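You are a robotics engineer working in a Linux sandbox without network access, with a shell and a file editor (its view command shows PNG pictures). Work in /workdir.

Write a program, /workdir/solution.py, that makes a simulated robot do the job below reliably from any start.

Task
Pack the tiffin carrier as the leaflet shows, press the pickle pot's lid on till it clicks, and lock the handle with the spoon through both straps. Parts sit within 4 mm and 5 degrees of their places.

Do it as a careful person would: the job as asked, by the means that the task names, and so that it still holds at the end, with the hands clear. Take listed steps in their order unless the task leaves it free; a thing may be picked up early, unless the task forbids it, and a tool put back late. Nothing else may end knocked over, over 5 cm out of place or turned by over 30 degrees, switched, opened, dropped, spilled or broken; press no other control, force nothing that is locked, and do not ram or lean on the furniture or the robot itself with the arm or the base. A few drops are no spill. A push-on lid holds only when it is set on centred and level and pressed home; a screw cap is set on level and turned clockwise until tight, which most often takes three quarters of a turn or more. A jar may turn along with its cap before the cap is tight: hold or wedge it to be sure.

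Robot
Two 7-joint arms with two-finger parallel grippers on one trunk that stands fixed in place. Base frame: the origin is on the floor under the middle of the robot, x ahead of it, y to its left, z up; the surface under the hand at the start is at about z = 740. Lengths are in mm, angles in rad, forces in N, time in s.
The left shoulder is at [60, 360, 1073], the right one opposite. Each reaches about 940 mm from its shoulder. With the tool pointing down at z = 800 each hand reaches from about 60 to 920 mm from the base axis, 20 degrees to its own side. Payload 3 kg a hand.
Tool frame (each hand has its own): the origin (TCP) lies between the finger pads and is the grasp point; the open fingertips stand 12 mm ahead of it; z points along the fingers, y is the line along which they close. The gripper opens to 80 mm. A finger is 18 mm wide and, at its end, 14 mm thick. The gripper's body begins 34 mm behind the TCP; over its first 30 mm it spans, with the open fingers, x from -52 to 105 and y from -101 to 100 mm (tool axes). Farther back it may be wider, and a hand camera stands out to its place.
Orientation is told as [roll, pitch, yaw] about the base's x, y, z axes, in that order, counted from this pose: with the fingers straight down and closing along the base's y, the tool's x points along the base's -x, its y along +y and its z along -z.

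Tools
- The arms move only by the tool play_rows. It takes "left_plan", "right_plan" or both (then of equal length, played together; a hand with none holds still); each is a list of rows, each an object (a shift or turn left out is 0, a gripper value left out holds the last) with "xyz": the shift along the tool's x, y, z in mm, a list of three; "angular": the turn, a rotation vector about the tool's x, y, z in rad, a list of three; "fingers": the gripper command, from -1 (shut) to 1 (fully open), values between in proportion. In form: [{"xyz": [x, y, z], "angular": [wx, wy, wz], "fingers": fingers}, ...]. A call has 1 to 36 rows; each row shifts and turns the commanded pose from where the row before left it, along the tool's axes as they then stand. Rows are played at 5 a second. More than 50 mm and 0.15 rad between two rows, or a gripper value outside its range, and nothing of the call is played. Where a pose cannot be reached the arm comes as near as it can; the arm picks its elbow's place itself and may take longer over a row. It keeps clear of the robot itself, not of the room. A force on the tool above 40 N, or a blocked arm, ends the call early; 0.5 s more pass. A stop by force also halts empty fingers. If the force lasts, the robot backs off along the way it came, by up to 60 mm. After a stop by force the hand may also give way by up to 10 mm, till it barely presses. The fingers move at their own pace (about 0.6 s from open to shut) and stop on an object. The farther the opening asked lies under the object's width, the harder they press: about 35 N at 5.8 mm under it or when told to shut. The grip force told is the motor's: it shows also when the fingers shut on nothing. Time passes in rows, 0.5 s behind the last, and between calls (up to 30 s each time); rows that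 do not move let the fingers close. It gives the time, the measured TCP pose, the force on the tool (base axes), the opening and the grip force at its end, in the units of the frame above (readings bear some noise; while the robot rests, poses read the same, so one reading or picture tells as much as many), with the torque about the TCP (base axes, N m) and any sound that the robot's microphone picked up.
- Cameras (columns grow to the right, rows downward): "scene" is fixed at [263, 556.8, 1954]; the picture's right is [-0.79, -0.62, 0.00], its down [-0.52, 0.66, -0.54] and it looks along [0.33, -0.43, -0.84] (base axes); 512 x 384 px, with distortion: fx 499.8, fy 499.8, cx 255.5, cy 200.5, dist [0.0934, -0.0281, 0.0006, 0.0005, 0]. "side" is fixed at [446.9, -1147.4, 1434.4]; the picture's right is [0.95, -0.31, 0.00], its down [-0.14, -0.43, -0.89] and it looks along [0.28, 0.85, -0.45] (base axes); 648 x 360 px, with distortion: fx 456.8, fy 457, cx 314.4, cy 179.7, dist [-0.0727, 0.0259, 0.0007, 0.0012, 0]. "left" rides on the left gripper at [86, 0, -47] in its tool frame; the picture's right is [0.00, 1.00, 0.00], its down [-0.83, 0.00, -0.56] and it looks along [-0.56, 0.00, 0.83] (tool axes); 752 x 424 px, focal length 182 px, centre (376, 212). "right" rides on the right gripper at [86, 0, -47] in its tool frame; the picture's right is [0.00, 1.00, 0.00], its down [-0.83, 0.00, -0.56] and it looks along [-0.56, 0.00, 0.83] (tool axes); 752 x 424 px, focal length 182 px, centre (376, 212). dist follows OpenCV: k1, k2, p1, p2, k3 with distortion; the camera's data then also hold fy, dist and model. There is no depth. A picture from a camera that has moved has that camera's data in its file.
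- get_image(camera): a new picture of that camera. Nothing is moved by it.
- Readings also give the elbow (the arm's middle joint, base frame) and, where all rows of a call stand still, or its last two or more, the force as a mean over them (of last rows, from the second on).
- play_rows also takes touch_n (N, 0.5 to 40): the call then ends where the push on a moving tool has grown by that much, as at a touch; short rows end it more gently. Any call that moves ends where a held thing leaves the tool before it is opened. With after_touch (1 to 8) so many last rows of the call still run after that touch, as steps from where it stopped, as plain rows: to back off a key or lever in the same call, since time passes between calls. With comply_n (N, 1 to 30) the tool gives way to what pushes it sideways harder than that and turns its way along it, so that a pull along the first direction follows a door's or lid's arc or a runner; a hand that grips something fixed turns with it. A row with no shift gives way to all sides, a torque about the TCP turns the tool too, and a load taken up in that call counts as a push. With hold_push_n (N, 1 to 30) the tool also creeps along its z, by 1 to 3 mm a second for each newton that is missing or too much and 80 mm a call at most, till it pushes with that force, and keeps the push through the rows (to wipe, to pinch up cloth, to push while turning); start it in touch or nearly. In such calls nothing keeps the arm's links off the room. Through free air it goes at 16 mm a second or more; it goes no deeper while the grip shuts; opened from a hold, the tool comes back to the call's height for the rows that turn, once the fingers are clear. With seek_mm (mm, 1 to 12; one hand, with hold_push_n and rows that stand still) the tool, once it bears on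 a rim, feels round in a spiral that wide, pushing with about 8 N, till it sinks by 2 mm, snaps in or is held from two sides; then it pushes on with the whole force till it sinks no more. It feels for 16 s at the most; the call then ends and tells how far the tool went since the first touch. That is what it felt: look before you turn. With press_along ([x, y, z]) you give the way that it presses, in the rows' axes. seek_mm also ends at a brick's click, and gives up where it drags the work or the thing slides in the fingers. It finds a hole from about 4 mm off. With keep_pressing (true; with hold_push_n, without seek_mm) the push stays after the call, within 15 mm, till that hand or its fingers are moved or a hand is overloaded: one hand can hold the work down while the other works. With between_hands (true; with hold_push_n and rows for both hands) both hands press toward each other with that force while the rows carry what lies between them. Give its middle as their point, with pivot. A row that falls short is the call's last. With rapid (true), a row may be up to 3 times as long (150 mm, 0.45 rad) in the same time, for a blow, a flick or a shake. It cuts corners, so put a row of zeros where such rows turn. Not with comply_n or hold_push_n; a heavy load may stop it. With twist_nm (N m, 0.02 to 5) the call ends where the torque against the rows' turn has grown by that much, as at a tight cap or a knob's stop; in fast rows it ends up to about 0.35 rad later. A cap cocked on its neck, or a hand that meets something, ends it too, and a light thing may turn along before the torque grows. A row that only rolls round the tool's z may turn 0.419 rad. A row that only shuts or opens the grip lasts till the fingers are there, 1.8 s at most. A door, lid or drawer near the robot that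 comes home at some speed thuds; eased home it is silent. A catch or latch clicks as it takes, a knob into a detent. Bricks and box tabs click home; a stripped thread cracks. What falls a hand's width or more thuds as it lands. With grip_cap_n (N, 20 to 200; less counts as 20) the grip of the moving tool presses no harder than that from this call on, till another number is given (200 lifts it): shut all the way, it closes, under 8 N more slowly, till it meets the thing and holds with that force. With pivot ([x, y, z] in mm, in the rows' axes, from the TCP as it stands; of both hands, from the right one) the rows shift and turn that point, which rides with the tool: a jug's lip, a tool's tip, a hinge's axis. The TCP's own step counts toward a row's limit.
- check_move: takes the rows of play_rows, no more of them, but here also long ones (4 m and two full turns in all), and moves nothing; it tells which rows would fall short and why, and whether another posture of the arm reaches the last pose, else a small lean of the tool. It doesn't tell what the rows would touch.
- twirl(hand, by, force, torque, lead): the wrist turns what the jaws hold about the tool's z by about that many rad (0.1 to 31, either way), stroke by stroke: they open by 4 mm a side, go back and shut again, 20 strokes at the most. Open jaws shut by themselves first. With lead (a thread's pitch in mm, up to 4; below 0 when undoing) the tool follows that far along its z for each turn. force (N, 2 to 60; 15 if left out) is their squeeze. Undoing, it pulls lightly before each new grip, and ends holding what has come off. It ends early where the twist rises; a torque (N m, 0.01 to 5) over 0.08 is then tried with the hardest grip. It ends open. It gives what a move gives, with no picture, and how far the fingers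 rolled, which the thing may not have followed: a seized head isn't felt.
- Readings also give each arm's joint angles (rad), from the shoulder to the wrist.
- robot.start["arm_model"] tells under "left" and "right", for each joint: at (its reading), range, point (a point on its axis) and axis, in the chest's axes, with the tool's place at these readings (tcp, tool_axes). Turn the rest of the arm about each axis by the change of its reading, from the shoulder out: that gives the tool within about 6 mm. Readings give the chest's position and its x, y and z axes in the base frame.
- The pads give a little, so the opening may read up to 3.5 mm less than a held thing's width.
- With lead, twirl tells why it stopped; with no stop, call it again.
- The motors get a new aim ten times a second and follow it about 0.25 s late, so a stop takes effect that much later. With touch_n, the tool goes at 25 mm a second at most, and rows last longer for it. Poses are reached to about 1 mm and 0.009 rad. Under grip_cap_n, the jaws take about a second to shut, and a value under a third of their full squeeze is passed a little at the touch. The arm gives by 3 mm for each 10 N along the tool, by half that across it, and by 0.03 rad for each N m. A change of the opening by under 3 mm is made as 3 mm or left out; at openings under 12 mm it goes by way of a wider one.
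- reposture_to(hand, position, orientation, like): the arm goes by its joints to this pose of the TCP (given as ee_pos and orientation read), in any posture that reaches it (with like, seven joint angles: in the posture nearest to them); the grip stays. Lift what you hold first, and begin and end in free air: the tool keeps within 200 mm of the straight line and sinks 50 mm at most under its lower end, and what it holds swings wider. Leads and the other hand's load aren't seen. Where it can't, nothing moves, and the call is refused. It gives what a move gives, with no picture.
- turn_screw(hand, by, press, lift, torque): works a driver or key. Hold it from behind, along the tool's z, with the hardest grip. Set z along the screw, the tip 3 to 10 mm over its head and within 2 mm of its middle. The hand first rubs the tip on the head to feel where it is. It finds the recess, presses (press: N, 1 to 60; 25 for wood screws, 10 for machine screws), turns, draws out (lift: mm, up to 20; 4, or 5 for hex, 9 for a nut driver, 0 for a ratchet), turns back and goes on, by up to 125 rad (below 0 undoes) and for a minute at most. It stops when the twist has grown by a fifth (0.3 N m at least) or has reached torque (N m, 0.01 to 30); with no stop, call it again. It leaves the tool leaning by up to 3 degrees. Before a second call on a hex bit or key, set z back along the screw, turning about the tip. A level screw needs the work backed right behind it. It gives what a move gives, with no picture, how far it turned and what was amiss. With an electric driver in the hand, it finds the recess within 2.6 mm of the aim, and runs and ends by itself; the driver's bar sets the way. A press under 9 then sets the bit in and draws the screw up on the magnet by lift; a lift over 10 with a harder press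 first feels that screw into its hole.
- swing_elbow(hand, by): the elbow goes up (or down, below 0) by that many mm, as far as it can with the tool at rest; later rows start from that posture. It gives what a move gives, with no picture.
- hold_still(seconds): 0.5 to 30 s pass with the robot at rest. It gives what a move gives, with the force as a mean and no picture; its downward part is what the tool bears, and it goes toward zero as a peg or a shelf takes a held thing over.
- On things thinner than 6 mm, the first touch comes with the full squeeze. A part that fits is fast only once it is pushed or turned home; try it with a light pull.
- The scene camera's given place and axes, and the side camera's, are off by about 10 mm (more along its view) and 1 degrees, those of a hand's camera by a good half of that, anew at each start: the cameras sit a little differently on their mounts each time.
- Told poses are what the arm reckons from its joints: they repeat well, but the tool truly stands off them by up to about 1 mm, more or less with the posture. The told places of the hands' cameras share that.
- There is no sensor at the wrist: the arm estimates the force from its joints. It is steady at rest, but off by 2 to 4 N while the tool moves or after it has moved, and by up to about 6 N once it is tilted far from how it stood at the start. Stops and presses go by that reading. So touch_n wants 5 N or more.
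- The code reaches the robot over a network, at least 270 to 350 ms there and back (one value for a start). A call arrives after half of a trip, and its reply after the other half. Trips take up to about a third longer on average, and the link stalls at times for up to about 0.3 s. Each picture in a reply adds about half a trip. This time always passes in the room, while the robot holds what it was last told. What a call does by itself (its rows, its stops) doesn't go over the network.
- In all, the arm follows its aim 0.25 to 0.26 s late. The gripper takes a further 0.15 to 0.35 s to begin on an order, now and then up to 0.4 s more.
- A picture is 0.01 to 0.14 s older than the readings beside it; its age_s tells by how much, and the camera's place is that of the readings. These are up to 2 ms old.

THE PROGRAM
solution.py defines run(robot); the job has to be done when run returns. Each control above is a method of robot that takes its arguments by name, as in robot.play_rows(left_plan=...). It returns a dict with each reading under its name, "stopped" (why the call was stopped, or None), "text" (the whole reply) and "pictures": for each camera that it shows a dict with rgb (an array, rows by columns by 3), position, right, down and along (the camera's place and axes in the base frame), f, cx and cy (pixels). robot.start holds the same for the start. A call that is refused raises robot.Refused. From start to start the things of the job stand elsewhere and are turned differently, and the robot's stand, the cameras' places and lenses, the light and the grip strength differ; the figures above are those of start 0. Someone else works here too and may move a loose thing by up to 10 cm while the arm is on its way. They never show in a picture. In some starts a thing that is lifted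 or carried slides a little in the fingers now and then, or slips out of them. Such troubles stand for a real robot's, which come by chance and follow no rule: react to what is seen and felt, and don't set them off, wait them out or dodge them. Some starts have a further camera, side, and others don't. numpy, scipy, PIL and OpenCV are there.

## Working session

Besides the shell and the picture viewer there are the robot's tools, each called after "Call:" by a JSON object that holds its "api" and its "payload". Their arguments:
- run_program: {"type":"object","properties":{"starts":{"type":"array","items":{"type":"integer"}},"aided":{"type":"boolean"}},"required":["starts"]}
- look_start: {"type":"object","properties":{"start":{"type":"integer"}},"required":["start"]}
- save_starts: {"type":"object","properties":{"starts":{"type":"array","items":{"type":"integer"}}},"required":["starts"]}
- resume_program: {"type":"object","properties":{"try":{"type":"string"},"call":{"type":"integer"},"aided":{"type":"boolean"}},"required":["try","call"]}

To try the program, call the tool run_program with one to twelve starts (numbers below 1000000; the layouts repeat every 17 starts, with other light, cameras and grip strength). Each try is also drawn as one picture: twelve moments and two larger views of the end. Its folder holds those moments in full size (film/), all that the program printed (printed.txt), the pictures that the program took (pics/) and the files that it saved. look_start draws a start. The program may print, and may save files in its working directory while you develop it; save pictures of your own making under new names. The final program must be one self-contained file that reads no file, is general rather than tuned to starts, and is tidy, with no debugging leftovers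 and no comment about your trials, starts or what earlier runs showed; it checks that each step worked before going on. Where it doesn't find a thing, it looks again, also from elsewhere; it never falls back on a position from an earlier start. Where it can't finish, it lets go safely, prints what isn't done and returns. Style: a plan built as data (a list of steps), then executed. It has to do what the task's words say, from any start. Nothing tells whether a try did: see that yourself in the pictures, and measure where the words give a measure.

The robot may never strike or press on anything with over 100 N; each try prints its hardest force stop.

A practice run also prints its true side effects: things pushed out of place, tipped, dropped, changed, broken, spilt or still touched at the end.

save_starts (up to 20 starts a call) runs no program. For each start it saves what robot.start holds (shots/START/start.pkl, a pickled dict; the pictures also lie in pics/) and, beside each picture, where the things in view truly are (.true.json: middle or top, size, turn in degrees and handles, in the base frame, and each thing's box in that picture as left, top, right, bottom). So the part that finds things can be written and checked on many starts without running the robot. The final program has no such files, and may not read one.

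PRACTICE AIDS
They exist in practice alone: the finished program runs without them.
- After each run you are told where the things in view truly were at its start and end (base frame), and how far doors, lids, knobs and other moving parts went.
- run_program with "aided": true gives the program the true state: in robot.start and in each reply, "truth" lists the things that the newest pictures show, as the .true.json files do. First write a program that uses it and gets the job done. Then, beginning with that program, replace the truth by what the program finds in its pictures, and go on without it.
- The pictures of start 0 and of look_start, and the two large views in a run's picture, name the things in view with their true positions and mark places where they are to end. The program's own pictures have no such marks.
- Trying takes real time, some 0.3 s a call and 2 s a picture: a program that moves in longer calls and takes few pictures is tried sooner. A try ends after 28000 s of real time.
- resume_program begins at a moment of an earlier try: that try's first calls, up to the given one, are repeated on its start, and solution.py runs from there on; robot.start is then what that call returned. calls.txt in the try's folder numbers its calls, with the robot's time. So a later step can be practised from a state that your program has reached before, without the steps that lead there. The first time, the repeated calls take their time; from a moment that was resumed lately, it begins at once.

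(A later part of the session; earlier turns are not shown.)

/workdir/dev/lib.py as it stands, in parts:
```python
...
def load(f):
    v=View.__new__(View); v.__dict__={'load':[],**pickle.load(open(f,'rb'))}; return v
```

```bash
cd /workdir && cat src/45_finding.py src/50_planning.py src/55_ways.py
```

```text
# ---------------------------------------------------------------- finding things

CELL = 2.5


class Chart:
    """The edges in a set of views, drawn from above as they would lie at a given height."""

    def __init__(self, views, low, high):
        self.views = views
        xs, ys = (np.arange(a, b, CELL) for a, b in zip(low, high))
        self.grid = box_corners(xs, ys, (0,)).reshape(len(xs), len(ys), 3)
        self.free = [1 - view.cover().astype(np.float32) for view in views]
        self.slopes = {}

    def slope(self, layer, height):
        """The mean direction, along x and y, in which a layer grows brighter."""
        if (layer, height) not in self.slopes:
            total, weights = np.zeros((2,) + self.grid.shape[:2], np.float32), 0.05
            for view, free in zip(self.views, self.free):
                points = self.grid + height * Z
                uv = view.project(points)
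                weight = (view.inside(uv) & (sample(free, uv) > 0.9)).astype(np.float32)
                weight = cv2.erode(weight, np.ones((5, 5))) * (300 / (norm(points - view.eye) + 100)) ** 2
                flat = cv2.GaussianBlur(sample(view.layer(layer), uv), (0, 0), 0.7)
                slope = np.array(np.gradient(flat))
                total += weight * slope / (np.hypot(*slope) + 6)
                weights = weights + weight
            self.slopes[layer, height] = (total / weights).astype(np.float32)
        return self.slopes[layer, height]

    def likeness(self, outline, place):
        """For each cell, how well the edges agree with an outline at this height and turn."""
        kernels, total = {}, 0.0
        for edges in outline:
            edges = edges.at(place)
            cells = (edges.points[:, :2] / CELL).round().astype(int)
            for cell, height, outward in zip(cells, edges.points[:, 2], edges.outward):
                kernels.setdefault((edges.layer, 4 * round(height / 4)), []).append(
                    (*cell, *(-edges.contrast * edges.weight * outward[:2])))
            total += edges.weight * len(cells)
        score = np.zeros(self.grid.shape[:2], np.float32)
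        for key, taps in kernels.items():
            taps = np.array(taps)
            size = int(np.abs(taps[:, :2]).max())
            for axis, slope in enumerate(self.slope(*key)):
                kernel = np.zeros((2 * size + 1,) * 2, np.float32)
                np.add.at(kernel, tuple(taps[:, :2].astype(int).T + size), taps[:, 2 + axis])
                score += cv2.filter2D(slope, -1, kernel, borderType=cv2.BORDER_CONSTANT)
        return score / total

    def candidates(self, outline, turns, height, count=5):
        """The likeliest upright poses of a thing whose origin lies at this height."""
        eyes = 150 * heading(np.pi / 4 + np.pi / 2 * np.arange(4)) + 500 * Z
        marks = [edges for eye in eyes for edges in merged(outline(eye)) if edges.contrast]
        yaws = [0.0] if turns == ROUND else np.arange(0, 2 * np.pi / turns, rad(3))
        scores = np.array([self.likeness(marks, upright(height * Z, yaw)) for yaw in yaws])
        best, found = scores.max(0), []
        for _ in range(count):
            cell = np.unravel_index(best.argmax(), best.shape)
            found.append(upright(self.grid[cell] + height * Z, yaws[scores[(slice(None), *cell)].argmax()]))
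            best[norm(self.grid - self.grid[cell]) < 20] = -1
        return found


def nearest_views(views, point, count=5):
    seeing = [view for view in views if view.sees(point)]
    return sorted(seeing, key=lambda view: norm(view.eye - point))[:count]


def food_hue(views, place):
    ring = carry(place, 38 * heading(np.linspace(0, 2 * np.pi, 24)) + 32 * Z)
    colours = np.vstack([sample(view.rgb, view.project(ring)[None])[0][view.sees(ring)] for view in views])
    red, green, blue = colours.astype(float).T
    return np.degrees(np.angle(np.sum(red + green * np.exp(2j * np.pi / 3) + blue * np.exp(-2j * np.pi / 3))))


def holds_its_food(part, views, place):
    if part.hue is None:
        return True
    hue = food_hue(views, place)
    return part is min(TINS, key=lambda tin: abs(wrap(tin.hue - hue, 360)))


def table_play(part):
    """How far a first guess of a part that stands on the table may be off."""
    return 6, 6, 2, 0, 0, 0 if part.turns == ROUND else 0.08


def detect(part, outline, chart, height):
    """The best fit of a part in a chart's views, or None."""
    best = None
    for guess in chart.candidates(outline, part.turns, height):
        views = nearest_views(chart.views, guess[:3, 3])
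        if views:
            fit = fit_pose(outline, views, guess, table_play(part), (3, 2, 1.5))
            if (fit.share > (best.share if best else 0.5) and fit.count > 30 and abs(fit.place[2, 3] - height) < 8
                    and holds_its_food(part, views, fit.place)):
                best = fit
    return best


def spots_in_room(views, pairs):
    """The points where matched rays meet."""
    cameras = np.array([view.camera for view in views])
    one, other = cameras[pairs[:, 0].astype(int)], cameras[pairs[:, 1].astype(int)]
    a = unit(np.einsum("nij,nj->ni", one[:, :3, :3], pairs[:, 2:5]))
    b = unit(np.einsum("nij,nj->ni", other[:, :3, :3], pairs[:, 5:8]))
    base, across = other[:, :3, 3] - one[:, :3, 3], np.cross(a, b)
    depth = np.sum(np.cross(base, b) * across, 1) / np.maximum(norm(across) ** 2, 1e-9)
    meet = (norm(across) > 0.1) & (depth > 0) & (np.abs(np.sum(base * unit(across), 1)) < 0.005 * depth)
    return (one[:, :3, 3] + depth[:, None] * a)[meet]


def strange_things(spots, known, table, size=45.0):
    """Columns that cover what else stands on the table, such as the leaflet."""
    spots = spots[(spots[:, 2] > table + 12) & (spots[:, 2] < table + 300) & (norm(spots[:, :2]) < 1300)]
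    for solid in known:
        spots = spots[solid.distance(spots) > 25]
    apart = norm(spots[:, None] - spots[None])
    spots = spots[np.sum((apart > 6) & (apart < 50), 1) >= 4]
    cells = np.floor(spots[:, :2] / size)
    columns = []
    for cell in np.unique(cells, axis=0):
        group = spots[(cells == cell).all(1)]
        columns.append(column(0.75 * size, group[:, 2].max() + 10 - table, at=(*group[:, :2].mean(0), table)))
    return columns


# ---------------------------------------------------------------- room for the hands

def balls(radius, xs, ys, zs):
    centres = box_corners(xs, ys, zs)
    return np.column_stack([centres, np.full(len(centres), radius)])


HAND = np.vstack([balls(12, (-10, 10), np.linspace(-91, 91, 11), (-46, -70)),
                  balls(16, (-12, 12), np.linspace(-87, 87, 8), (-94,)),
                  balls(10, (-46,), (-8, 8), (-51, -68)),
                  balls(20, (92,), (0,), (-60,)), balls(9, (66,), (0,), (-72,)), balls(9, (46,), (0,), (-81,)),
                  balls(48, (0,), (0,), (-150, -200)), balls(25, (0,), (-68, 68), (-132,))])


def finger_balls(opening):
    half = opening / 2
    return np.vstack([balls(7, (-3, 3), (-half - y, half + y), (z,)) for y, z in ((7.3, 3.5), (11, -8), (19, -22))])


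def placed(shape, tools):
    """Balls of a shape in the tool's frame, for an array of tool poses."""
    centres = np.einsum("nij,kj->nki", tools[:, :3, :3], shape[:, :3]) + tools[:, None, :3, 3]
    return centres, shape[:, 3]


def arm_balls(arm, tools):
    """Balls that cover hand, wrist and forearm."""
    centres, radii = placed(HAND, tools)
    wrist = arm.wrist(tools)
    forearm = wrist[:, None] + np.array([0, 80, 160, 240])[:, None] * unit(arm.shoulder - wrist)[:, None]
    return np.concatenate([centres, forearm], 1), np.r_[radii, 68, 60, 55, 55]


def clearance(centres, radii, solids, table=None):
    """For each pose, the least distance of its balls from the solids (and the table)."""
    least = np.full(len(centres), 200.0)
    if table is not None:
        least = np.minimum(least, (centres[..., 2] - radii - table).min(1))
    for solid in solids:
        least = np.minimum(least, (solid.distance(centres) - radii).min(1))
    return least


def shortfall(margin, least, ample):
    """No cost with an ample margin, more the smaller it is, and no way under the least."""
    return np.where(margin < least, np.inf, 8 * (np.maximum(ample - margin, 0) / (ample - least)) ** 2)


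def within_reach(arm, tool, spare=8.0):
    """The pose, drawn toward the shoulder as far as it must be."""
    for _ in range(2):
        lack = max(spare - arm.spare_reach(tool), 0)
        tool = shifted(tool, lack * unit((arm.shoulder - arm.wrist(tool)) * (1, 1, 0)))
    return tool


def turned_copies(place, turns):
    return np.array([place @ upright((0, 0, 0), 2 * np.pi * k / turns) for k in range(turns)])


def best_stance(arm, grip, places, opening, around, under, table, rise):
    """Of a part's equivalent poses, the one in which the arm holds it best, and the cost.

    The fingers may touch the solids under the part, but not those around it.
    The arm must also reach the pose that lies rise higher.
    """
    tools = places @ grip
    raised = tools.copy()
    raised[:, 2, 3] += rise
    cost = (shortfall(np.minimum(arm.spare_reach(tools), arm.spare_reach(raised)), 8, 45)
            + shortfall(arm.wrist_turn(tools)[1], 0.3, 0.7) + 0.1 * arm.wrist_turn(tools)[0] ** 2)
    able = np.isfinite(cost)
    if able.any():
        room = np.minimum(clearance(*arm_balls(arm, tools[able]), around + under, table),
                          clearance(*placed(finger_balls(opening), tools[able]), around))
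        cost[able] += shortfall(room, 4, 22)
    best = cost.argmin()
    return places[best], cost[best]


@dataclass
class Transfer:
    """How an arm takes a part from one pose to another."""
    arm: Arm
    grip: np.ndarray
    source: np.ndarray
    target: np.ndarray
    cost: float


@dataclass
class Layout:
    """Where things are: the parts by name, the names of those in the frame, and what only stands in the way."""
    table: float
    places: dict
    packed: list = field(default_factory=list)
    fixtures: list = field(default_factory=list)
    worktop: np.ndarray = None

    def changed(self, part, place, packed=False):
        return Layout(self.table, {**self.places, part.name: place}, self.packed + [part.name] * packed,
                      self.fixtures, self.worktop)

    def solids(self, *but):
        names = [part.name for part in but]
        return self.fixtures + [solid.at(self.places[part.name]) for part in [FRAME] + CONTENTS
                                if part.name in self.places and part.name not in names for solid in part.solids]

    def seat(self, part):
        return self.places[FRAME.name] @ part.seat

    def stack(self):
        return [part for part in CONTENTS if part.name in self.packed and part.turns == ROUND]

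    def stance(self, arm, part, grip, place, turns, rise):
        """The best way for the arm to hold the part at a place."""
        in_frame = norm((place - self.places[FRAME.name])[:2, 3]) < 20 and part is not FRAME
        below = self.stack() if in_frame else []
        under = [solid.at(self.places[other.name]) for other in below if other is not part for solid in other.solids]
        under += [solid.at(place) for solid in part.solids]
        if in_frame and part is not SPOON:
            rise = self.table + STRAP_TOP + 12 - place[2, 3]
        places = turned_copies(place, turns)
        if part is SPOON and in_frame:
            places = turned_copies(self.places[FRAME.name], 2) @ part.seat
        return best_stance(arm, grip, places, part.gape, self.solids(part, *below), under, self.table, rise)

    def transfer(self, arms, part, target, turns=None):
        """The best way to bring a part straight to a target, or None."""
        best = None
        for hold, arm in itertools.product(sorted(part.holds, key=lambda hold: hold.cost), arms):
            limit = best.cost if best else np.inf
            if hold.cost >= limit:
                break
            source, cost = self.stance(arm, part, hold.grip, self.places[part.name], part.turns, 30)
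            if hold.cost + cost < limit:
                end, more = self.stance(arm, part, hold.grip, target, turns or part.turns, 30)
                if hold.cost + cost + more < limit:
                    best = Transfer(arm, hold.grip, source, end, hold.cost + cost + more)
        return best

    def free_spots(self, part, margin, step=20):
        """Points of the worktop where the part would stand that far from everything else."""
        radius = max(norm(solid.underside()[:, :2]).max() for solid in part.solids)
        (x0, y0), (x1, y1) = self.worktop.min(0), self.worktop.max(0)
        spots = box_corners(np.arange(x0, x1, step), np.arange(y0, y1, step), (self.table,))
        spots = spots[[cv2.pointPolygonTest(self.worktop, (x, y), True) > radius for x, y, _ in spots]]
        room = clearance(spots[:, None], radius, self.solids(part))
        return spots[room > margin], room[room > margin]

    def relay(self, arms, part):
        """A transfer to a free spot from which the part can then be packed, or None."""
        spots, room = self.free_spots(part, 25, 40)
        here, frame = self.places[part.name][:3, 3], self.places[FRAME.name][:3, 3]
        packer = min(arms, key=lambda arm: norm(arm.shoulder - frame))
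        taker = min(arms, key=lambda arm: norm(arm.shoulder - here))
        promise = (sum(np.maximum(norm((spots - arm.shoulder)[:, :2]) - 700, 0) for arm in (packer, taker))
                   + np.maximum(60 - room, 0) + np.maximum(220 - norm(spots - frame), 0) + 0.1 * norm(spots - here))
        best = None
        for spot in spots[np.argsort(promise)[:6]]:
            for yaw in (0,) if part.turns == ROUND else (0, np.pi / 2):
                place = upright(spot, yaw)
                first = self.transfer(arms, part, place)
                second = first and self.changed(part, place).transfer(arms, part, self.seat(part))
                if second and (best is None or first.cost + second.cost + RELAY_COST < best.cost):
                    best, first.cost = first, first.cost + second.cost + RELAY_COST
        return best

    def next_transfer(self, arms, part):
        """The next move toward packing a part, and whether it ends in the frame."""
        direct = self.transfer(arms, part, self.seat(part))
        if part is SPOON or (direct and direct.cost < RELAY_COST + 2):
            return direct, True
        relay = self.relay(arms, part)
        return (relay, False) if relay and (not direct or relay.cost < direct.cost) else (direct, True)

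    def packing_cost(self, arms, limit=np.inf):
        """How awkward it is to pack what is left, with the frame where it stands."""
        layout, total = self, 0.0
        for part in CONTENTS:
            if part.name not in self.packed and total < limit:
                direct = layout.transfer(arms, part, layout.seat(part))
                if part is SPOON:
                    total += 2 * direct.cost if direct else 1000
                else:
                    total += min(direct.cost if direct else np.inf, RELAY_COST + 4 + layout.awkwardness(arms, part))
                layout = layout.changed(part, layout.seat(part), packed=True)
        return total

    def awkwardness(self, arms, part):
        """The cost of taking a part up and of packing it, each in its own best way."""
        return sum(min(300, *(hold.cost + self.stance(arm, part, hold.grip, place, part.turns, 30)[1]
                              for hold in part.holds for arm in arms))
                   for place in (self.places[part.name], self.seat(part)))

    def frame_move(self, arms):
        """The transfer that brings the frame to where packing is easiest, or None if it may stay."""
        spots, room = self.free_spots(FRAME, 14, 10)
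        bowl = carry(self.places[SPOON.name], BOWL_AT * X)
        across = self.places[SPOON.name][:3, 1]
        beside_bowl = spots - bowl - np.clip((spots - bowl) @ across, -90, 90)[:, None] * across
        far = np.sort([norm((spots - arm.shoulder)[:, :2]) for arm in arms], 0)
        promise = (np.maximum(far[0] - 720, 0) + 0.5 * np.clip(far[1] - 740, 0, 120) + np.maximum(45 - room, 0)
                   + 3 * np.maximum(112 - norm(beside_bowl[:, :2]), 0)
                   + 0.05 * norm(spots - self.places[FRAME.name][:3, 3]))
        best, limit = None, self.packing_cost(arms) - RELAY_COST / 2
        for _ in range(min(7, len(spots))):
            spot = spots[promise.argmin()]
            promise = promise + 1000 * (norm(spots - spot) < 28)
            for yaw in rad(np.array([90, 70, 110])):
                move = self.transfer(arms, FRAME, upright(spot, yaw))
                if move:
                    cost = move.cost + self.changed(FRAME, move.target).packing_cost(arms, limit - move.cost)
                    if cost < limit:
                        best, limit = move, cost
        return best


RELAY_COST = 10.0


# ---------------------------------------------------------------- ways through the room

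CRUISE = 330.0
NO_LOAD = np.zeros((0, 4))


def load_balls(part, held):
    """The underside of a part that has this pose in the tool's frame."""
    points = carry(held, np.vstack([solid.underside() for solid in part.solids]))
    return np.column_stack([points, np.zeros(len(points))])


def room_along(arm, tools, solids, table, load=NO_LOAD):
    """The least clearance of the arm and its load on a way."""
    tools = np.array(tools)
    front = np.vstack([finger_balls(arm.opening), load])
    return min(clearance(*arm_balls(arm, tools), solids, table).min(),
               clearance(*placed(front, tools), solids, table).min())


def raised(tool, height):
    return shifted(tool, max(height - tool[2, 3], 0) * Z)


def way(arm, target, solids, table, load=NO_LOAD, pace=BRISK, margin=18.0):
    """Poses that lead to a target: straight if there is room, else up, across and down."""
    start = arm.aim
    for height in np.r_[np.arange(min(start[2, 3], target[2, 3]), table + CRUISE, 20), table + CRUISE]:
        up, over = (within_reach(arm, raised(end, height)) if height > end[2, 3] else end for end in (start, target))
        across = [within_reach(arm, tool, 4) for tool in arm.leg(up, over, Pace(15, 0.1))]
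        if room_along(arm, [up] + across, solids, table, load) > margin:
            break
    poses = arm.leg(start, up, pace) if up is not start else []
    poses += [within_reach(arm, tool, 4) for tool in arm.leg(up, over, pace)[:-1]] + [over]
    return poses + (arm.leg(over, target, pace) if over is not target else [])
```

```bash
cd /workdir && for f in build.py lib.py show.py x_common.py x2.py x3.py det_test.py plan_test.py lay.py; do echo "#### $f"; cat dev/$f; done; ls runs
```

```text
#### build.py
import glob,sys,base64,pickle
# build.py [extra files...]  -> solution.py
s=''.join(open(f).read() for f in sorted(glob.glob('/workdir/src/*.py')))
for f in sys.argv[1:]:
    if f.endswith('.st'):
        b=open(f,'rb').read(); s+='\nSTATE=%r\n'%base64.b64encode(b); print('resume at call',pickle.loads(b)['call'])
    elif '=' in f: s+='\n'+f+'\n'
    else: s+='\n'+open(f).read()
compile(s,'solution.py','exec')
open('/workdir/solution.py','w').write(s.rstrip('\n')+'\n')
#### lib.py
import glob,pickle,sys,time,json
for _f in sorted(glob.glob('/workdir/src/*.py')):
    exec(compile(open(_f).read(),_f,'exec'))
np.set_printoptions(precision=3,suppress=True,linewidth=200)
def mount_of(x): return nudged(NOMINAL_MOUNT,np.r_[x[:3],np.array(x[3:6])/100])
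def rect(v,T,xr,yr,k,gamma=0.7,grid=10):
    A,B=np.meshgrid(np.arange(*xr,1/k),np.arange(yr[1],yr[0],-1/k))
    uv=v.project(carry(T,np.stack([A,B,0*A],-1)))
    im=sample(v.rgb,uv)[:,:,::-1]
    im=np.ascontiguousarray((255*(im/255.)**gamma).astype(np.uint8))
    if grid:
        for x in np.arange(np.ceil(xr[0]/grid)*grid,xr[1],grid):
            c=int(round((x-xr[0])*k)); im[::6,c]=(0,255,0) if x else (0,0,255); cv2.putText(im,'%g'%x,(c+1,10),0,0.33,(0,255,255),1)
        for y in np.arange(np.ceil(yr[0]/grid)*grid,yr[1],grid):
            c=min(int(round((yr[1]-y)*k)),im.shape[0]-1); im[c,::6]=(0,255,0) if y else (0,0,255); cv2.putText(im,'%g'%y,(0,c-1),0,0.33,(0,255,255),1)
    return im
def tile(ims,cols,out='/workdir/view/a.png'):
    h=max(i.shape[0] for i in ims); w=max(i.shape[1] for i in ims); rows=(len(ims)+cols-1)//cols
    M=np.zeros((rows*h,cols*w,3),np.uint8)
    for k,i in enumerate(ims): M[k//cols*h:k//cols*h+i.shape[0],k%cols*w:k%cols*w+i.shape[1]]=i
    cv2.imwrite(out,M)
def load(f):
    v=View.__new__(View); v.__dict__={'load':[],**pickle.load(open(f,'rb'))}; return v
#### show.py
exec(open('/workdir/dev/lib.py').read())
def draw(v,edges,k=2,box=None,col=(0,255,0)):
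    x0,y0,x1,y1=box or (0,0,752,424)
    im=cv2.resize(v.rgb[y0:y1,x0:x1,::-1],None,fx=k,fy=k,interpolation=cv2.INTER_CUBIC)
    for e in edges:
        uv=v.project(e.points); uv=uv[np.isfinite(uv).all(1)]
        for q in uv:
            q=((q-(x0,y0)+.5)*k-.5).round().astype(int)
            if 0<=q[0]<im.shape[1]-1 and 0<=q[1]<im.shape[0]-1: im[q[1]:q[1]+1+(k>3),q[0]:q[0]+1+(k>3)]=col
    return np.ascontiguousarray(im[::-1,::-1])
def ol(outline,v,P): return [e.at(P) for e in outline(carry(inverse(P),v.eye))]
def G(run,n): return load(glob.glob(f'/workdir/runs/{run}*/{n:02d}_*.pkl')[0])
import re
def views_of(run):
    """(number, tag, part name, view) for a run of x2"""
    txt=open(f'/workdir/runs/{run}/log.txt').read()
    marks=[(int(m.group(2)),m.group(1)) for m in re.finditer(r'===== (.*?) (?:left|right) lean .*\[(\d+)\]',txt)]
    out=[]
    for f in glob.glob(f'/workdir/runs/{run}/[0-9]*_*.pkl'):
        n,tag=f.split('/')[-1][:-4].split('_'); n=int(n)
        out.append((n,tag,[p for k,p in marks if k<n][-1],f))
    return sorted(out)
def frame_truth(run):
    txt=open(f'/workdir/runs/{run}/log.txt').read()
    m=re.search(r'base .*TRUE c\[(.*?), (.*?), 837.0\] z.*yaw(.*?) tilt',txt)
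    return upright((float(m.group(1)),float(m.group(2)),740),rad(float(m.group(3))))
def around(v,p,w,h):
    c=v.project(np.asarray(p,float)).round().astype(int); x0=int(np.clip(c[0]-w//2,0,752-w)); y0=int(np.clip(c[1]-h//2,0,424-h))
    return (x0,y0,x0+w,y0+h)
#### x_common.py
import pickle
np.set_printoptions(precision=2,suppress=True,linewidth=200)
LOG=open('log.txt','w')
def log(*a): print(*a,file=LOG,flush=True)
def look_pose(target,dist,yaw,elev):
    T=tool_pose((0,0,0),yaw,np.pi/2-CAMERA_DIP-elev); C=T@NOMINAL_MOUNT
    return shifted(T,np.array(target,float)-dist*C[:3,2]-C[:3,3])
def keep(v,name):
    v.layers={}; pickle.dump(v.__dict__,open(name+'.pkl','wb'))
def calib(arm):
    views=[]; s=arm.side
    for (x,y,z,yaw,lean) in [(600,200,1080,0,0),(700,250,1020,-60,0),(650,100,1030,0,-20),(640,230,1020,60,0),(560,300,1020,0,20),(690,200,1030,-90,-20)]:
        arm.move(tool_pose((x,s*y,z),s*rad(yaw),rad(lean))); views.append(arm.look())
    m,pairs=calibrate_mount(views); arm.mount=m
    log(arm.name,len(pairs),(inverse(NOMINAL_MOUNT)@m)[:3,3],100*rotation_vector(inverse(NOMINAL_MOUNT)@m))
    return views
def park(arm): arm.move(tool_pose((420,arm.side*450,1080)))
NAMES={'tiffin frame':FRAME,'chicken rice tin':RICE,'curry tin':CURRY,'salad tin':SALAD,'pickle pot':POT,'pickle pot lid':POT_LID,'tiffin lid':LID,'tiffin handle':HANDLE,'tiffin spoon':SPOON}
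TRUE={}
def take_truth(r):
    t=r.get('truth')
    if isinstance(t,dict): t=t.get('things',[])
    for k in t or []:
        o=TRUE.get(k['name'])
        if o and norm(np.subtract(o['centre'],k['centre']))>6 and k['name']!=CARRIED[0]: log('   MOVED',CALLS[0],k['name'],o['centre'],k['centre'],o['yaw'],k['yaw'],k['tilt'])
        TRUE[k['name']]=k
def spy(robot):
    g=robot.get_image; p=robot.play_rows
    class R:
        start=robot.start; Refused=robot.Refused
        def __getattr__(s,n): return getattr(robot,n)
        def get_image(s,**k):
            r=g(**k); CALLS[0]+=1; take_truth(r); return r
        def play_rows(s,**k):
            r=p(**k); CALLS[0]+=1; extra(r); take_truth(r); return r
    take_truth(robot.start)
    return R()
def tr(part):
    t=TRUE[[n for n,p in NAMES.items() if p is part][0]]
    return f"TRUE c{t['centre']} z{t['foot_top_z']} yaw{t['yaw']} tilt{t['tilt']}"
def layout_of(T):
    places={p.name:upright((*T[n]['centre'][:2],740+p.lies_at),rad(T[n]['yaw'])) for n,p in NAMES.items()}
    r=T['spoon rest']; L=Layout(740.,places,[],[Solid(upright((*r['centre'][:2],740),rad(r['yaw'])),(60,16),0,18)])
    L.worktop=cv2.convexHull(np.vstack([s.underside() for s in L.solids()])[:,:2].astype(np.float32))[:,0]
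    return L
def sp(P): return f"{P[:3,3].round(1)} yaw{np.degrees(yaw_of(P)):.1f} tilt{np.degrees(P[:2,2]).round(1)}"
def sd(A,B):
    d=inverse(A)@B; return f"{d[:3,3].round(2)} {np.degrees(rotation_vector(d)).round(2)}"
def rd(arm):
    r=arm.reading; n=arm.name
    return f"t{r['time_s']} F{r[n+'_wrist_force']} T{r[n+'_torque']} o{r[n+'_opening']} g{r[n+'_grasp_force']} stop:{r['stopped']}"
CALLS=[0]
STATE=None
def checkpoint(name,arms,L):
    st=dict(call=CALLS[0],arms=[{k:v for k,v in a.__dict__.items() if k not in('robot','reading')} for a in arms],
            L=dict(table=L.table,places=L.places,packed=L.packed,fixtures=[f.__dict__ for f in L.fixtures],worktop=L.worktop),TRUE=TRUE)
    pickle.dump(st,open(f'state_{name}.st','wb')); log('CHECKPOINT',name,CALLS[0])
def restore(robot):
    import base64
    st=pickle.loads(base64.b64decode(STATE)); arms=[]
    for d in st['arms']:
        a=Arm.__new__(Arm); a.__dict__.update(d); a.robot=robot; a.reading=robot.start; arms.append(a)
    d=st['L']; d['fixtures']=[Solid(**f) for f in d['fixtures']]; CALLS[0]=st['call']; TRUE.update(st['TRUE'])
    return arms,Layout(**d)
def extra(r):
    ls=[l for l in r['text'].split('\n') if not l.startswith(('time_s','left_','right_','chest','left joints','right joints','stopped in row'))]
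    ks=[k for k in r if not k.startswith(('time_s','left_','right_','chest','left joints','right joints','stopped')) and k not in('stopped','text','truth','pictures')]
    if ls or ks: log('   EXTRA',CALLS[0],ls,{k:r[k] for k in ks})
CARRIED=[None]
#### x2.py
NV=[0]
def lk(arm,name):
    v=arm.look(); NV[0]+=1; keep(copy.copy(v),f'{NV[0]:02d}_{name}'); return v
def go(arm,L,target,but=(),load=NO_LOAD,pace=BRISK):
    s=arm.play(way(arm,target,L.solids(*but),L.table,load,pace))
    if s: log('STOP',s,arm.reading['text'])
def fill(L): 
    return max([0]+[p.seat[2,3]+52 for p in L.stack() if p in (RICE,CURRY,SALAD)])
def ff(f): return f'{f.share:.2f}/{f.count}'
def xfer(L,part,T,packs):
    arm=T.arm; log('=====',part.name,arm.name,'lean',np.degrees(np.arcsin(T.grip[2,0])).round(),T.cost,NV)
    src=T.source; tool=src@T.grip
    arm.play([arm.aim],part.gape); CARRIED[0]=None; nm=[n for n,p in NAMES.items() if p is part][0]
    go(arm,L,within_reach(arm,shifted(tool,110*Z))); vs=[lk(arm,'a')]
    if norm(TRUE[nm]['centre'][:2]-src[:2,3])>8: raise Trouble('moved')
    arm.move(shifted(tool,45*Z)); vs.append(lk(arm,'b'))
    yp=0 if part.turns==ROUND else .1
    if norm(TRUE[nm]['centre'][:2]-src[:2,3])>8: raise Trouble('moved')
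    f=fit_pose(part.outline,vs,src,(8,8,3,0,0,yp)); log('src',sp(f.place),ff(f),tr(part))
    src=f.place; tool=src@T.grip
    arm.move(shifted(tool,25*Z),pace=STEADY); s=arm.move(tool,pace=SLOW,touch_n=8); log('down',rd(arm))
    v=lk(arm,'c')
    arm.set_opening(0); log('shut',rd(arm)); CARRIED[0]=nm
    arm.move(shifted(arm.aim,40*Z),pace=SLOW)
    def inhand(v,held):
        f=fit_pose(part.outline,[v.from_tool()],inverse(T.grip),(1.5,1.5,1.5,.03,.03,yp/3)); log('held',sd(inverse(T.grip),f.place),ff(f),tr(part),'o',arm.opening)
        if norm(carry(v.tool@inverse(T.grip),(0,0,TRUE[nm]['size'][2]/2))-TRUE[nm]['centre'])>15: arm.play([arm.aim]*5); lk(arm,'lost'); log(tr(part)); raise Trouble('lost')
        return f.place
    held=inhand(lk(arm,'e'),inverse(T.grip)); tgt=T.target
    if not packs:
        go(arm,L,shifted(tgt@inverse(held),15*Z),[part],load_balls(part,held),STEADY)
        held=inhand(lk(arm,'f'),held)
    else:
        top=L.table+STRAP_TOP+14
        over=raised(tgt,top)@inverse(held)
        base={RICE.name:FRAME,CURRY.name:RICE,SALAD.name:CURRY,POT.name:SALAD,POT_LID.name:POT,LID.name:SALAD,HANDLE.name:LID}[part.name]
        F=L.places[base.name]
        vs=[]
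        for off in (-70*over[:3,0]*(1,1,0)*-1+30*Z,0*Z):
            go(arm,L,within_reach(arm,shifted(over,off)),[part],load_balls(part,held),STEADY) if off.any() else arm.move(over,pace=STEADY)
            v=lk(arm,'g'); held=inhand(v,held)
            body=carry(held,np.vstack([s.underside() for s in part.solids]+[s.underside()+s.top*Z for s in part.solids[:1]]))
            c=v.cover([carry(v.tool,body)]); v.cover=lambda solids=(),c=c:c
            vs.append(v); g=fit_pose(base.outline,vs,F,(4,4,2,0,0,.01*(base is FRAME))); log('base',sp(g.place),ff(g),tr(base))
        tgt=shifted(tgt,(g.place[:3,3]-tgt[:3,3])*(1,1,0))
        for z in (top-10,):
            s=arm.move(raised(tgt,z)@inverse(held),pace=SLOW,touch_n=7); log('desc',rd(arm))
            v=lk(arm,'h'); held=inhand(v,held)
    s=arm.move(shifted(tgt,10*Z)@inverse(held),pace=SLOW,touch_n=7); log('near',rd(arm))
    v=lk(arm,'n'); held=inhand(v,held)
    s=arm.move(shifted(tgt,-10*Z)@inverse(held),pace=CREEP,touch_n=6); log('touch',rd(arm)[:90])
    v=lk(arm,'i'); held=inhand(v,held); log('  at',sd(tgt,v.tool@held))
    arm.set_opening(part.gape); log('open',rd(arm))
    v=lk(arm,'j'); f=fit_pose(part.outline,[v],tgt,(3,3,5,.1,.1,yp)); log('  at',sd(tgt,f.place),ff(f),tr(part))
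    if part is POT_LID:
        arm.move(shifted(arm.aim,30*Z),pace=STEADY); arm.set_opening(14)
        v=lk(arm,'p'); f=fit_pose(part.outline,[v],f.place,(3,3,5,.1,.1,yp)); log('  at',sd(tgt,f.place),ff(f),tr(part))
        p=pose(f.place[:3,3]+(11+FINGERTIP)*Z,arm.aim[:3,:3])
        arm.move(shifted(p,6*Z),pace=SLOW); arm.move(shifted(p,-6*Z),pace=CREEP,touch_n=6); log('touch',rd(arm)[:90],sp(arm.tool))
        for n in (8,11,14,17,20,23,26,30):
            arm.play([arm.aim]*5,hold_push_n=n); log('PRESS',n,rd(arm),tr(part))
    arm.move(raised(shifted(arm.aim,40*Z),L.table+STRAP_TOP+25 if packs else 0),pace=STEADY)
    v2=lk(arm,'k'); f=fit_pose(part.outline,[v,v2],f.place,(3,3,5,.1,.1,yp)); log('  at',sd(tgt,f.place),ff(f),tr(part),tr(FRAME))
    return L.changed(part,f.place if packs else upright((*f.place[:2,3],L.table),yaw_of(f.place)),packs)
def run(robot):
    robot=spy(robot)
    def use(T):
        for a in arms:
            if a is not T.arm and a.aim[0,3]>450: go(a,L,tool_pose((420,a.side*450,1080)))
    if STATE: arms,L=restore(robot)
    else:
        arms=[Arm(robot,'left'),Arm(robot,'right')]
        park(arms[1]); A=calib(arms[0]); park(arms[0]); A+=calib(arms[1]); park(arms[1]); [keep(copy.copy(v),f'survey{i:02d}') for i,v in enumerate(A)]
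        L=layout_of(TRUE)
        T=L.frame_move(arms)
        for k in range(3):
            try:
                if T: use(T); L=xfer(L,FRAME,T,False)
                break
            except Trouble as e:
                log('TROUBLE',e); T.arm.move(raised(T.arm.aim,1050)); L=layout_of(TRUE); T=L.frame_move(arms)
    for i,p in enumerate(CONTENTS[:UPTO]):
        if p.name in L.packed: continue
        for k in range(4):
            T,d=L.next_transfer(arms,p); use(T)
            try: L=xfer(L,p,T,d)
            except Trouble as e:
                log('TROUBLE',e); t=TRUE[[n for n,q in NAMES.items() if q is p][0]]; a=T.arm
                a.move(raised(a.aim,1000)); 
                if t['tilt']>3 or t['foot_top_z'][0]>742: return
                L=L.changed(p,upright((*t['centre'][:2],740),rad(t['yaw']))); continue
            if d: break
        for a in arms: a.play([a.aim])
        checkpoint(i+1,arms,L)
    for a in arms: go(a,L,tool_pose((420,a.side*450,1080)))
UPTO=7
#### x3.py
def run(robot):
    robot=spy(robot); arms,L=restore(robot); part=SPOON
    T,d=L.next_transfer(arms,part); arm=T.arm; obs=arms[0]
    src=T.source; tool=src@T.grip
    arm.play([arm.aim],part.gape)
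    go(arm,L,within_reach(arm,shifted(tool,110*Z))); vs=[arm.look()]
    arm.move(shifted(tool,45*Z)); vs.append(arm.look())
    f=fit_pose(part.outline,vs,src,(8,8,3,0,0,.1)); log('src',sp(f.place),ff(f),tr(part))
    src=f.place; tool=src@T.grip
    arm.move(shifted(tool,25*Z),pace=STEADY); s=arm.move(tool,pace=SLOW,touch_n=8); log('down',rd(arm))
    arm.look(); arm.set_opening(0); log('shut',rd(arm))
    held=inverse(T.grip)
    arm.move(shifted(arm.aim,40*Z),pace=SLOW); tgt=T.target
    def at(tipx,dz=0): return tgt@pose((tipx+88,0,dz))
    go(arm,L,at(110,20)@inverse(held),[part],load_balls(part,held),STEADY)
    arm.move(at(80,2)@inverse(held),pace=SLOW); v=lk(arm,'own'); log(tr(part)); log('nominal',sp(v.tool@held))
    F=tgt@inverse(SPOON.seat); obs.play([obs.aim],80)
    side=yaw_of(F)+np.pi/2
    def views(x):
        vs=[]
        for el,az,d in ((8,0,170),(25,0,160),(45,0,160),(70,0,170),(45,-30,170)):
            p=look_pose(carry(F,(x,0,177)),d,side+rad(az),rad(el))
            other=arm_balls(arm,arm.aim[None]); mine=arm_balls(obs,p[None])
            log(el,az,obs.spare_reach(p),obs.wrist_turn(p),'room',room_along(obs,[p],L.solids(SPOON),740),(norm(other[0][0][:,None]-mine[0][0][None])-other[1][:,None]-mine[1][None]).min())
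            go(obs,L,p,[part]); vs.append(lk(obs,f'o{el}'))
        return vs
    vs=views(60)
    sp0=v.tool@held
    f=fit_pose(spoon_outline,vs,sp0,(3,3,3,.03,.05,.03)); log('spoon',sd(sp0,f.place),ff(f),tr(part))
    H=F@HANDLE.seat
    g=fit_pose(handle_outline,vs,H,(3,3,3,.03,.03,.03)); log('handle',sd(H,g.place),ff(g),tr(HANDLE))
    h=fit_pose(lambda e:frame_outline(e,150,150),vs,F,(3,3,3,0,0,.03)); log('frame',sd(F,h.place),ff(h),tr(FRAME))
    pickle.dump((F,sp0),open('F.pk','wb'))
    F2=pose(h.place[:3,3],h.place[:3,:3]); held=inverse(v.tool)@F@inverse(F2)@f.place
    arm.move(at(80)@inverse(held),pace=SLOW); lk(arm,'own'); log(tr(part))
    for x in (66,55,0,-45):
        arm.move(at(x)@inverse(held),pace=Pace(3,.01)); lk(obs,'m'); log(x,tr(part),tr(HANDLE),tr(FRAME))
        if TRUE['tiffin frame']['tilt']>0: return
    lk(arm,'own'); views(-50)
    for x in (-66,-88):
        arm.move(at(x)@inverse(held),pace=Pace(3,.01)); lk(obs,'m'); log(x,tr(part),tr(HANDLE),tr(FRAME))
        if TRUE['tiffin frame']['tilt']>0: return
    arm.set_opening(part.gape); lk(arm,'h'); log(tr(part))
    arm.move(shifted(arm.aim,40*Z),pace=STEADY); lk(arm,'i'); log(tr(part))
    go(arm,L,tool_pose((420,-450,1080))); views(0); go(obs,L,tool_pose((420,450,1080)))
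#### det_test.py
exec(open('/workdir/dev/plan_test.py').read().split("if __name__")[0])
for run in sys.argv[1:]:
    s=int(run.split('start')[1]); vs=[load(f) for f in sorted(glob.glob(f'{run}/survey*.pkl'))]
    L=layout_of(truth(s%17)); ch=Chart(vs,(450,-750),(1100,750)); out=f'{s}:'; t=time.time()
    for p in [FRAME]+CONTENTS:
        f=detect(p,p.outline,ch,740+p.lies_at); P=L.places[p.name]
        if not f: out+=f' | {p.name} NONE'; continue
        e=norm((f.place-P)[:2,3]); dy=0 if p.turns==ROUND else np.degrees(wrap(yaw_of(f.place)-yaw_of(P),2*np.pi/p.turns))
        out+=f' | {p.name.split()[0]} {e:.0f},{(f.place-P)[2,3]:.0f},{dy:.0f} {f.share:.2f}'+(f' h{food_hue(nearest_views(vs,P[:3,3]),f.place):.0f}' if p.hue else '')+(' BAD' if e>5 or abs(dy)>3 else '')
    print(out,f'{time.time()-t:.0f}s',flush=True)
#### plan_test.py
exec(open('/workdir/dev/lib.py').read())
NAMES={'tiffin frame':FRAME,'chicken rice tin':RICE,'curry tin':CURRY,'salad tin':SALAD,'pickle pot':POT,'pickle pot lid':POT_LID,'tiffin lid':LID,'tiffin handle':HANDLE,'tiffin spoon':SPOON}
class Fake:
    def __init__(s,n): s.start=pickle.load(open(f'shots/{n}/start.pkl','rb'))
def truth(n):
    T={}
    for f in glob.glob(f'shots/{n}/pics/*.true.json'):
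        for t in json.load(open(f))['things']: T[t['name']]=t
    return T
def layout_of(T):
    places={p.name:upright((*T[n]['centre'][:2],740+p.lies_at),rad(T[n]['yaw'])) for n,p in NAMES.items()}
    r=T['spoon rest']; L=Layout(740.,places,[],[Solid(upright((*r['centre'][:2],740),rad(r['yaw'])),(60,16),0,18)])
    L.worktop=cv2.convexHull(np.vstack([s.underside() for s in L.solids()])[:,:2].astype(np.float32))[:,0]
    return L
if __name__=='__main__':
  for n in range(17):
    rb=Fake(n); arms=[Arm(rb,'left'),Arm(rb,'right')]; L=layout_of(truth(n)); t=time.time()
    m=L.frame_move(arms); t=time.time()-t
    f=L.places['frame']; s=f'{n} {t:.0f}s frame {f[0,3]:.0f},{f[1,3]:.0f}'
    lean=lambda g:round(np.degrees(np.arcsin(g[2,0])))
    if m: L=L.changed(FRAME,m.target); f=m.target; s+=f' -> {f[0,3]:.0f},{f[1,3]:.0f},{np.degrees(yaw_of(f))%180:.0f} {m.arm.name[0]}{lean(m.grip)} {m.cost:.0f}'
    for p in CONTENTS:
        for k in range(2):
            tr,d=L.next_transfer(arms,p)
            if not tr: s+=f' | {p.name} NONE'; break
            s+=f' | {p.name.split()[0] if p is not POT_LID else "plid"} {tr.arm.name[0]}{lean(tr.grip)} {tr.cost:.0f}'+('' if d else ' relay')
            if d: break
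            L=L.changed(p,tr.target)
        L=L.changed(p,L.seat(p),True)
    print(s,flush=True)
#### lay.py
import json,glob,pickle
for s in range(17):
    T={}
    for c in ['scene','left','right','side']:
        try: j=json.load(open(f'shots/{s}/pics/000_{c}.true.json'))
        except: continue
        for t in j['things']: T[t['name']]=t
    d=pickle.load(open(f'shots/{s}/start.pkl','rb')); P=d['pictures']
    print('---',s,d['left_ee_pos'],d['right_ee_pos'],d['chest position'],d['chest axes'][0],[ (c,round(P[c]['f'],1)) for c in P], P['scene']['position'])
    print('   ',' | '.join(f"{n.replace('tiffin ','').replace('pickle ','').replace(' tin','')} {t['centre'][0]:.0f},{t['centre'][1]:.0f},{t['foot_top_z'][0]:.0f} y{t['yaw']:.0f}" for n,t in T.items()))
    sz={n:tuple(t['size']) for n,t in T.items()}
    if s==0: s0=sz
    elif sz!=s0: print('   sizes',{n:v for n,v in sz.items() if s0.get(n)!=v})
002_start0
003_start0
004_start7
005_start7
006_start0
006_start3
006_start6
006_start7
007_start7
008_start7
009_start0
010_start0
011_start0
012_start0
013_start0
014_start1
014_start2
014_start3
014_start4
014_start5
014_start6
014_start7
014_start8
```

View /workdir/start0/pics/000_scene.png

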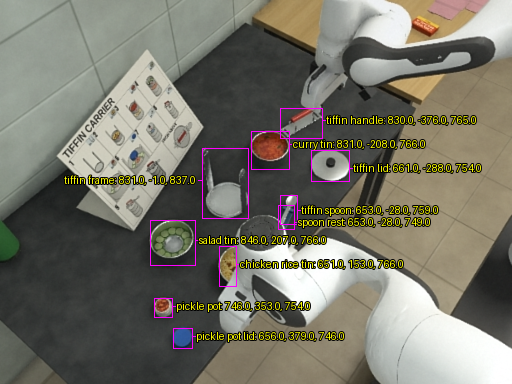

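View /workdir/start0/pics/000_side.png

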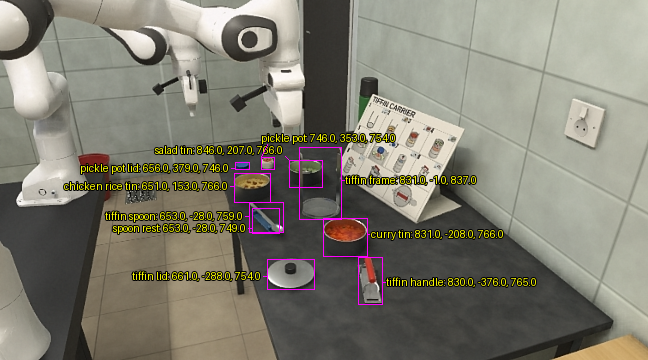

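```bash
cd /workdir && cut -c1-210 runs/014_start2/log.txt | head -130
```

```text
left 735 [-2.    1.17  4.15] [-0.26  0.45 -0.08]
right 459 [ 3.51 -1.78 -7.39] [-0.69 -0.1  -0.53]
===== frame right lean -12.0 5.353526570735974 [0]
src [799.8 -85.4 740.3] yaw-75.9 tilt[0. 0.] 0.79/484 TRUE c[802.0, -85.0, 837.0] z[740.0, 935.0] yaw-75.0 tilt0
down t92.2 F[-1.2, 1.4, 0.2] T[-0.15, -0.09, 0.02] o30.2 g0.1 stop:None
shut t95.2 F[-2.0, 0.9, 0.8] T[-0.13, -0.08, 0.06] o2.9 g20.0 stop:None
held [ 0.98  1.07 -0.19] [-0.01 -0.31 -0.41] 0.88/252 TRUE c[803.0, -86.0, 877.0] z[779.0, 975.0] yaw-76.0 tilt0 o 2.9
held [ 1.09  1.06 -0.34] [-0.1  -0.35 -0.14] 0.88/252 TRUE c[767.0, -187.0, 852.0] z[754.0, 950.0] yaw-110.0 tilt0 o 2.9
near t102.2 F[-0.9, 1.2, -2.6] T[-0.29, 0.09, 0.09] o2.9 g20.5 stop:None
held [ 1.17  1.08 -0.33] [-0.13 -0.39 -0.1 ] 0.93/264 TRUE c[767.0, -187.0, 847.0] z[749.0, 946.0] yaw-110.0 tilt1 o 2.9
touch t105.9 F[-0.4, 1.5, -1.2] T[-0.28, 0.21, 0.06] o2.9 g20.1 stop:stopped in row 12 (right ha
held [ 0.78  0.98 -0.21] [-0.11 -0.26 -0.23] 0.91/260 TRUE c[768.0, -188.0, 838.0] z[740.0, 936.0] yaw-110.0 tilt0 o 2.9
  at [-0.32  0.82  0.69] [ 0.19  0.11 -0.06]
open t109.0 F[-0.4, 1.9, -0.7] T[-0.23, 0.07, 0.02] o30.0 g0.1 stop:None
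  at [-0.04  0.86  0.33] [ 0.   -0.22 -0.03] 0.93/284 TRUE c[768.0, -188.0, 837.0] z[740.0, 935.0] yaw-110.0 tilt0
  at [-0.05  0.87  0.26] [ 0.03 -0.26 -0.11] 0.89/545 TRUE c[768.0, -188.0, 837.0] z[740.0, 935.0] yaw-110.0 tilt0 TRUE c[768.0, -188.0, 837.0] z[740.0, 935.0] yaw-110.0 tilt0
===== rice tin left lean 0.0 12.674262933947613 [9]
src [675.8 279.5 739.9] yaw168.0 tilt[0. 0.] 0.90/304 TRUE c[676.0, 281.0, 766.0] z[740.0, 792.0] yaw-172.0 tilt0
down t126.3 F[0.1, -3.1, 0.9] T[0.3, 0.1, 0.04] o25.9 g0.0 stop:None
   EXTRA 60 ['stops so far: 1, the hardest at 40 N'] {'stops so far': '1, the hardest at 40 N'}
   EXTRA 61 ['stops so far: 1, the hardest at 40 N'] {'stops so far': '1, the hardest at 40 N'}
shut t129.2 F[-0.4, 0.0, 0.3] T[0.02, -0.06, 0.05] o4.1 g1.2 stop:None
   EXTRA 62 ['stops so far: 1, the hardest at 40 N'] {'stops so far': '1, the hardest at 40 N'}
held [ 0.08 -0.25  0.12] [-0.12  0.18  0.  ] 0.08/10 TRUE c[674.0, 271.0, 780.0] z[732.0, 828.0] yaw-172.0 tilt18 o 6.7
   EXTRA 64 ['stops so far: 1, the hardest at 40 N'] {'stops so far': '1, the hardest at 40 N'}
TRUE c[674.0, 271.0, 780.0] z[732.0, 828.0] yaw-172.0 tilt18
TROUBLE lost
   EXTRA 66 ['stops so far: 1, the hardest at 40 N'] {'stops so far': '1, the hardest at 40 N'}
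```

```bash
cd /workdir && python3 dev/lay.py | grep -v '^---' | cut -c1-420; python3 - <<'E'
import pickle
d=pickle.load(open('/workdir/shots/0/start.pkl','rb'))
print(d.keys())
E
```

```text
    frame 831,-1,740 y-177 | chicken rice 651,153,740 y-88 | curry 831,-208,740 y103 | salad 846,207,740 y78 | pot 746,353,740 y118 | lid 661,-288,740 y-31 | handle 830,-376,740 y74 | spoon 653,-28,756 y-75 | pot lid 656,379,740 y-33 | spoon rest 653,-28,740 y-75
    frame 814,30,740 y44 | chicken rice 664,269,740 y-92 | curry 808,-133,740 y179 | salad 825,257,740 y-179 | pot 683,490,740 y-124 | lid 612,-159,740 y-90 | handle 720,-372,740 y-80 | spoon 605,94,756 y-110 | pot lid 589,429,740 y-44 | spoon rest 605,94,740 y-110
    frame 802,-85,740 y-75 | chicken rice 676,281,740 y-172 | curry 804,-370,740 y-65 | salad 737,71,740 y177 | pot 791,230,740 y23 | lid 627,-173,740 y-108 | handle 619,-311,740 y11 | spoon 596,22,756 y-101 | pot lid 630,420,740 y-74 | spoon rest 596,22,740 y-101
    frame 751,225,740 y-89 | chicken rice 653,412,740 y-87 | curry 839,6,740 y-26 | salad 808,396,740 y25 | pot 665,519,740 y-1 | lid 614,-17,740 y-80 | handle 760,-194,740 y125 | spoon 609,189,756 y-106 | pot lid 750,573,740 y-47 | spoon rest 609,189,740 y-106
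    frame 772,64,740 y-90 | chicken rice 642,296,740 y104 | curry 791,-137,740 y-91 | salad 848,328,740 y-77 | pot 846,468,740 y-64 | lid 627,-119,740 y-166 | handle 659,-332,740 y-72 | spoon 585,98,756 y-76 | pot lid 743,465,740 y8 | spoon rest 585,98,740 y-76
    frame 775,-163,740 y-8 | chicken rice 652,23,740 y-63 | curry 843,-380,740 y13 | salad 825,30,740 y60 | pot 604,157,740 y-136 | lid 670,-385,740 y-12 | handle 648,-578,740 y160 | spoon 655,-192,756 y-87 | pot lid 685,263,740 y37 | spoon rest 655,-192,740 y-87
    frame 813,85,740 y-96 | chicken rice 581,283,740 y-84 | curry 831,-162,740 y-132 | salad 840,252,740 y-111 | pot 691,276,740 y40 | lid 636,-197,740 y-78 | handle 656,-354,740 y-78 | spoon 627,18,756 y-116 | pot lid 734,414,740 y4 | spoon rest 627,18,740 y-116
    frame 730,1,740 y-57 | chicken rice 658,214,740 y-37 | curry 790,-207,740 y178 | salad 919,189,740 y-147 | pot 846,370,740 y6 | lid 653,-184,740 y3 | handle 639,-367,740 y53 | spoon 584,-2,756 y-79 | pot lid 709,347,740 y91 | spoon rest 584,-2,740 y-79 | leaflet 1010,-138,740 y-101
   sizes {'leaflet': (420.0, 193.0, 265.0)}
    frame 809,120,740 y-46 | chicken rice 626,280,740 y94 | curry 907,-106,740 y-104 | salad 952,286,740 y-91 | pot 776,446,740 y22 | lid 670,-316,740 y147 | handle 815,-334,740 y-65 | spoon 669,-93,756 y-93 | pot lid 679,439,740 y-140 | spoon rest 669,-93,740 y-93
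    frame 749,50,740 y66 | chicken rice 634,248,740 y124 | curry 797,-173,740 y77 | salad 829,277,740 y-107 | pot 602,460,740 y25 | lid 629,-179,740 y-63 | handle 728,-387,740 y34 | spoon 586,28,756 y-119 | pot lid 801,435,740 y59 | spoon rest 586,28,740 y-119
    frame 756,14,740 y147 | chicken rice 676,271,740 y82 | curry 807,-190,740 y98 | salad 838,246,740 y-13 | pot 695,158,740 y-98 | lid 639,-206,740 y158 | handle 679,-446,740 y130 | spoon 599,66,756 y-70 | pot lid 819,363,740 y119 | spoon rest 599,66,740 y-70
    frame 819,104,740 y45 | chicken rice 639,364,740 y105 | curry 750,-137,740 y176 | salad 806,282,740 y-103 | pot 741,516,740 y-30 | lid 595,-100,740 y118 | handle 812,-325,740 y60 | spoon 559,169,756 y-85 | pot lid 676,205,740 y-98 | spoon rest 559,169,740 y-85
    frame 787,135,740 y98 | chicken rice 631,234,740 y-170 | curry 830,-79,740 y-32 | salad 916,312,740 y-8 | pot 825,441,740 y-177 | lid 654,-221,740 y119 | handle 760,-416,740 y136 | spoon 585,27,756 y-110 | pot lid 580,385,740 y40 | spoon rest 585,27,740 y-110
    frame 764,-53,740 y-90 | chicken rice 609,244,740 y-124 | curry 813,-251,740 y-47 | salad 826,257,740 y142 | pot 557,31,740 y-70 | lid 607,-173,740 y-103 | handle 652,-474,740 y177 | spoon 635,37,756 y-99 | pot lid 759,123,740 y161 | spoon rest 635,37,740 y-99
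    frame 821,43,740 y77 | chicken rice 640,180,740 y146 | curry 826,-179,740 y94 | salad 812,226,740 y110 | pot 782,368,740 y-38 | lid 656,-232,740 y160 | handle 709,-449,740 y90 | spoon 587,-40,756 y-108 | pot lid 626,357,740 y-163 | spoon rest 587,-40,740 y-108
    frame 821,177,740 y-79 | chicken rice 641,311,740 y-82 | curry 793,0,740 y-52 | salad 812,340,740 y67 | pot 604,440,740 y58 | lid 620,-98,740 y-94 | handle 763,-252,740 y-110 | spoon 628,125,756 y-87 | pot lid 650,546,740 y-90 | spoon rest 628,125,740 y-87
    frame 725,10,740 y-107 | chicken rice 670,251,740 y92 | curry 812,-325,740 y-49 | salad 832,256,740 y94 | pot 580,403,740 y-144 | lid 598,-190,740 y-91 | handle 621,-304,740 y-11 | spoon 582,4,756 y-92 | pot lid 839,378,740 y11 | spoon rest 582,4,740 y-92
dict_keys(['stopped', 'text', 'time_s', 'left_ee_pos', 'left_orientation', 'left_wrist_force', 'left_torque', 'left_opening', 'left_grasp_force', 'left_joint angles', 'left_elbow', 'right_ee_pos', 'right_orientation', 'right_wrist_force', 'right_torque', 'right_opening', 'right_grasp_force', 'right_joint angles', 'right_elbow', 'chest position', 'chest axes', 'pictures', 'arm_model'])
```

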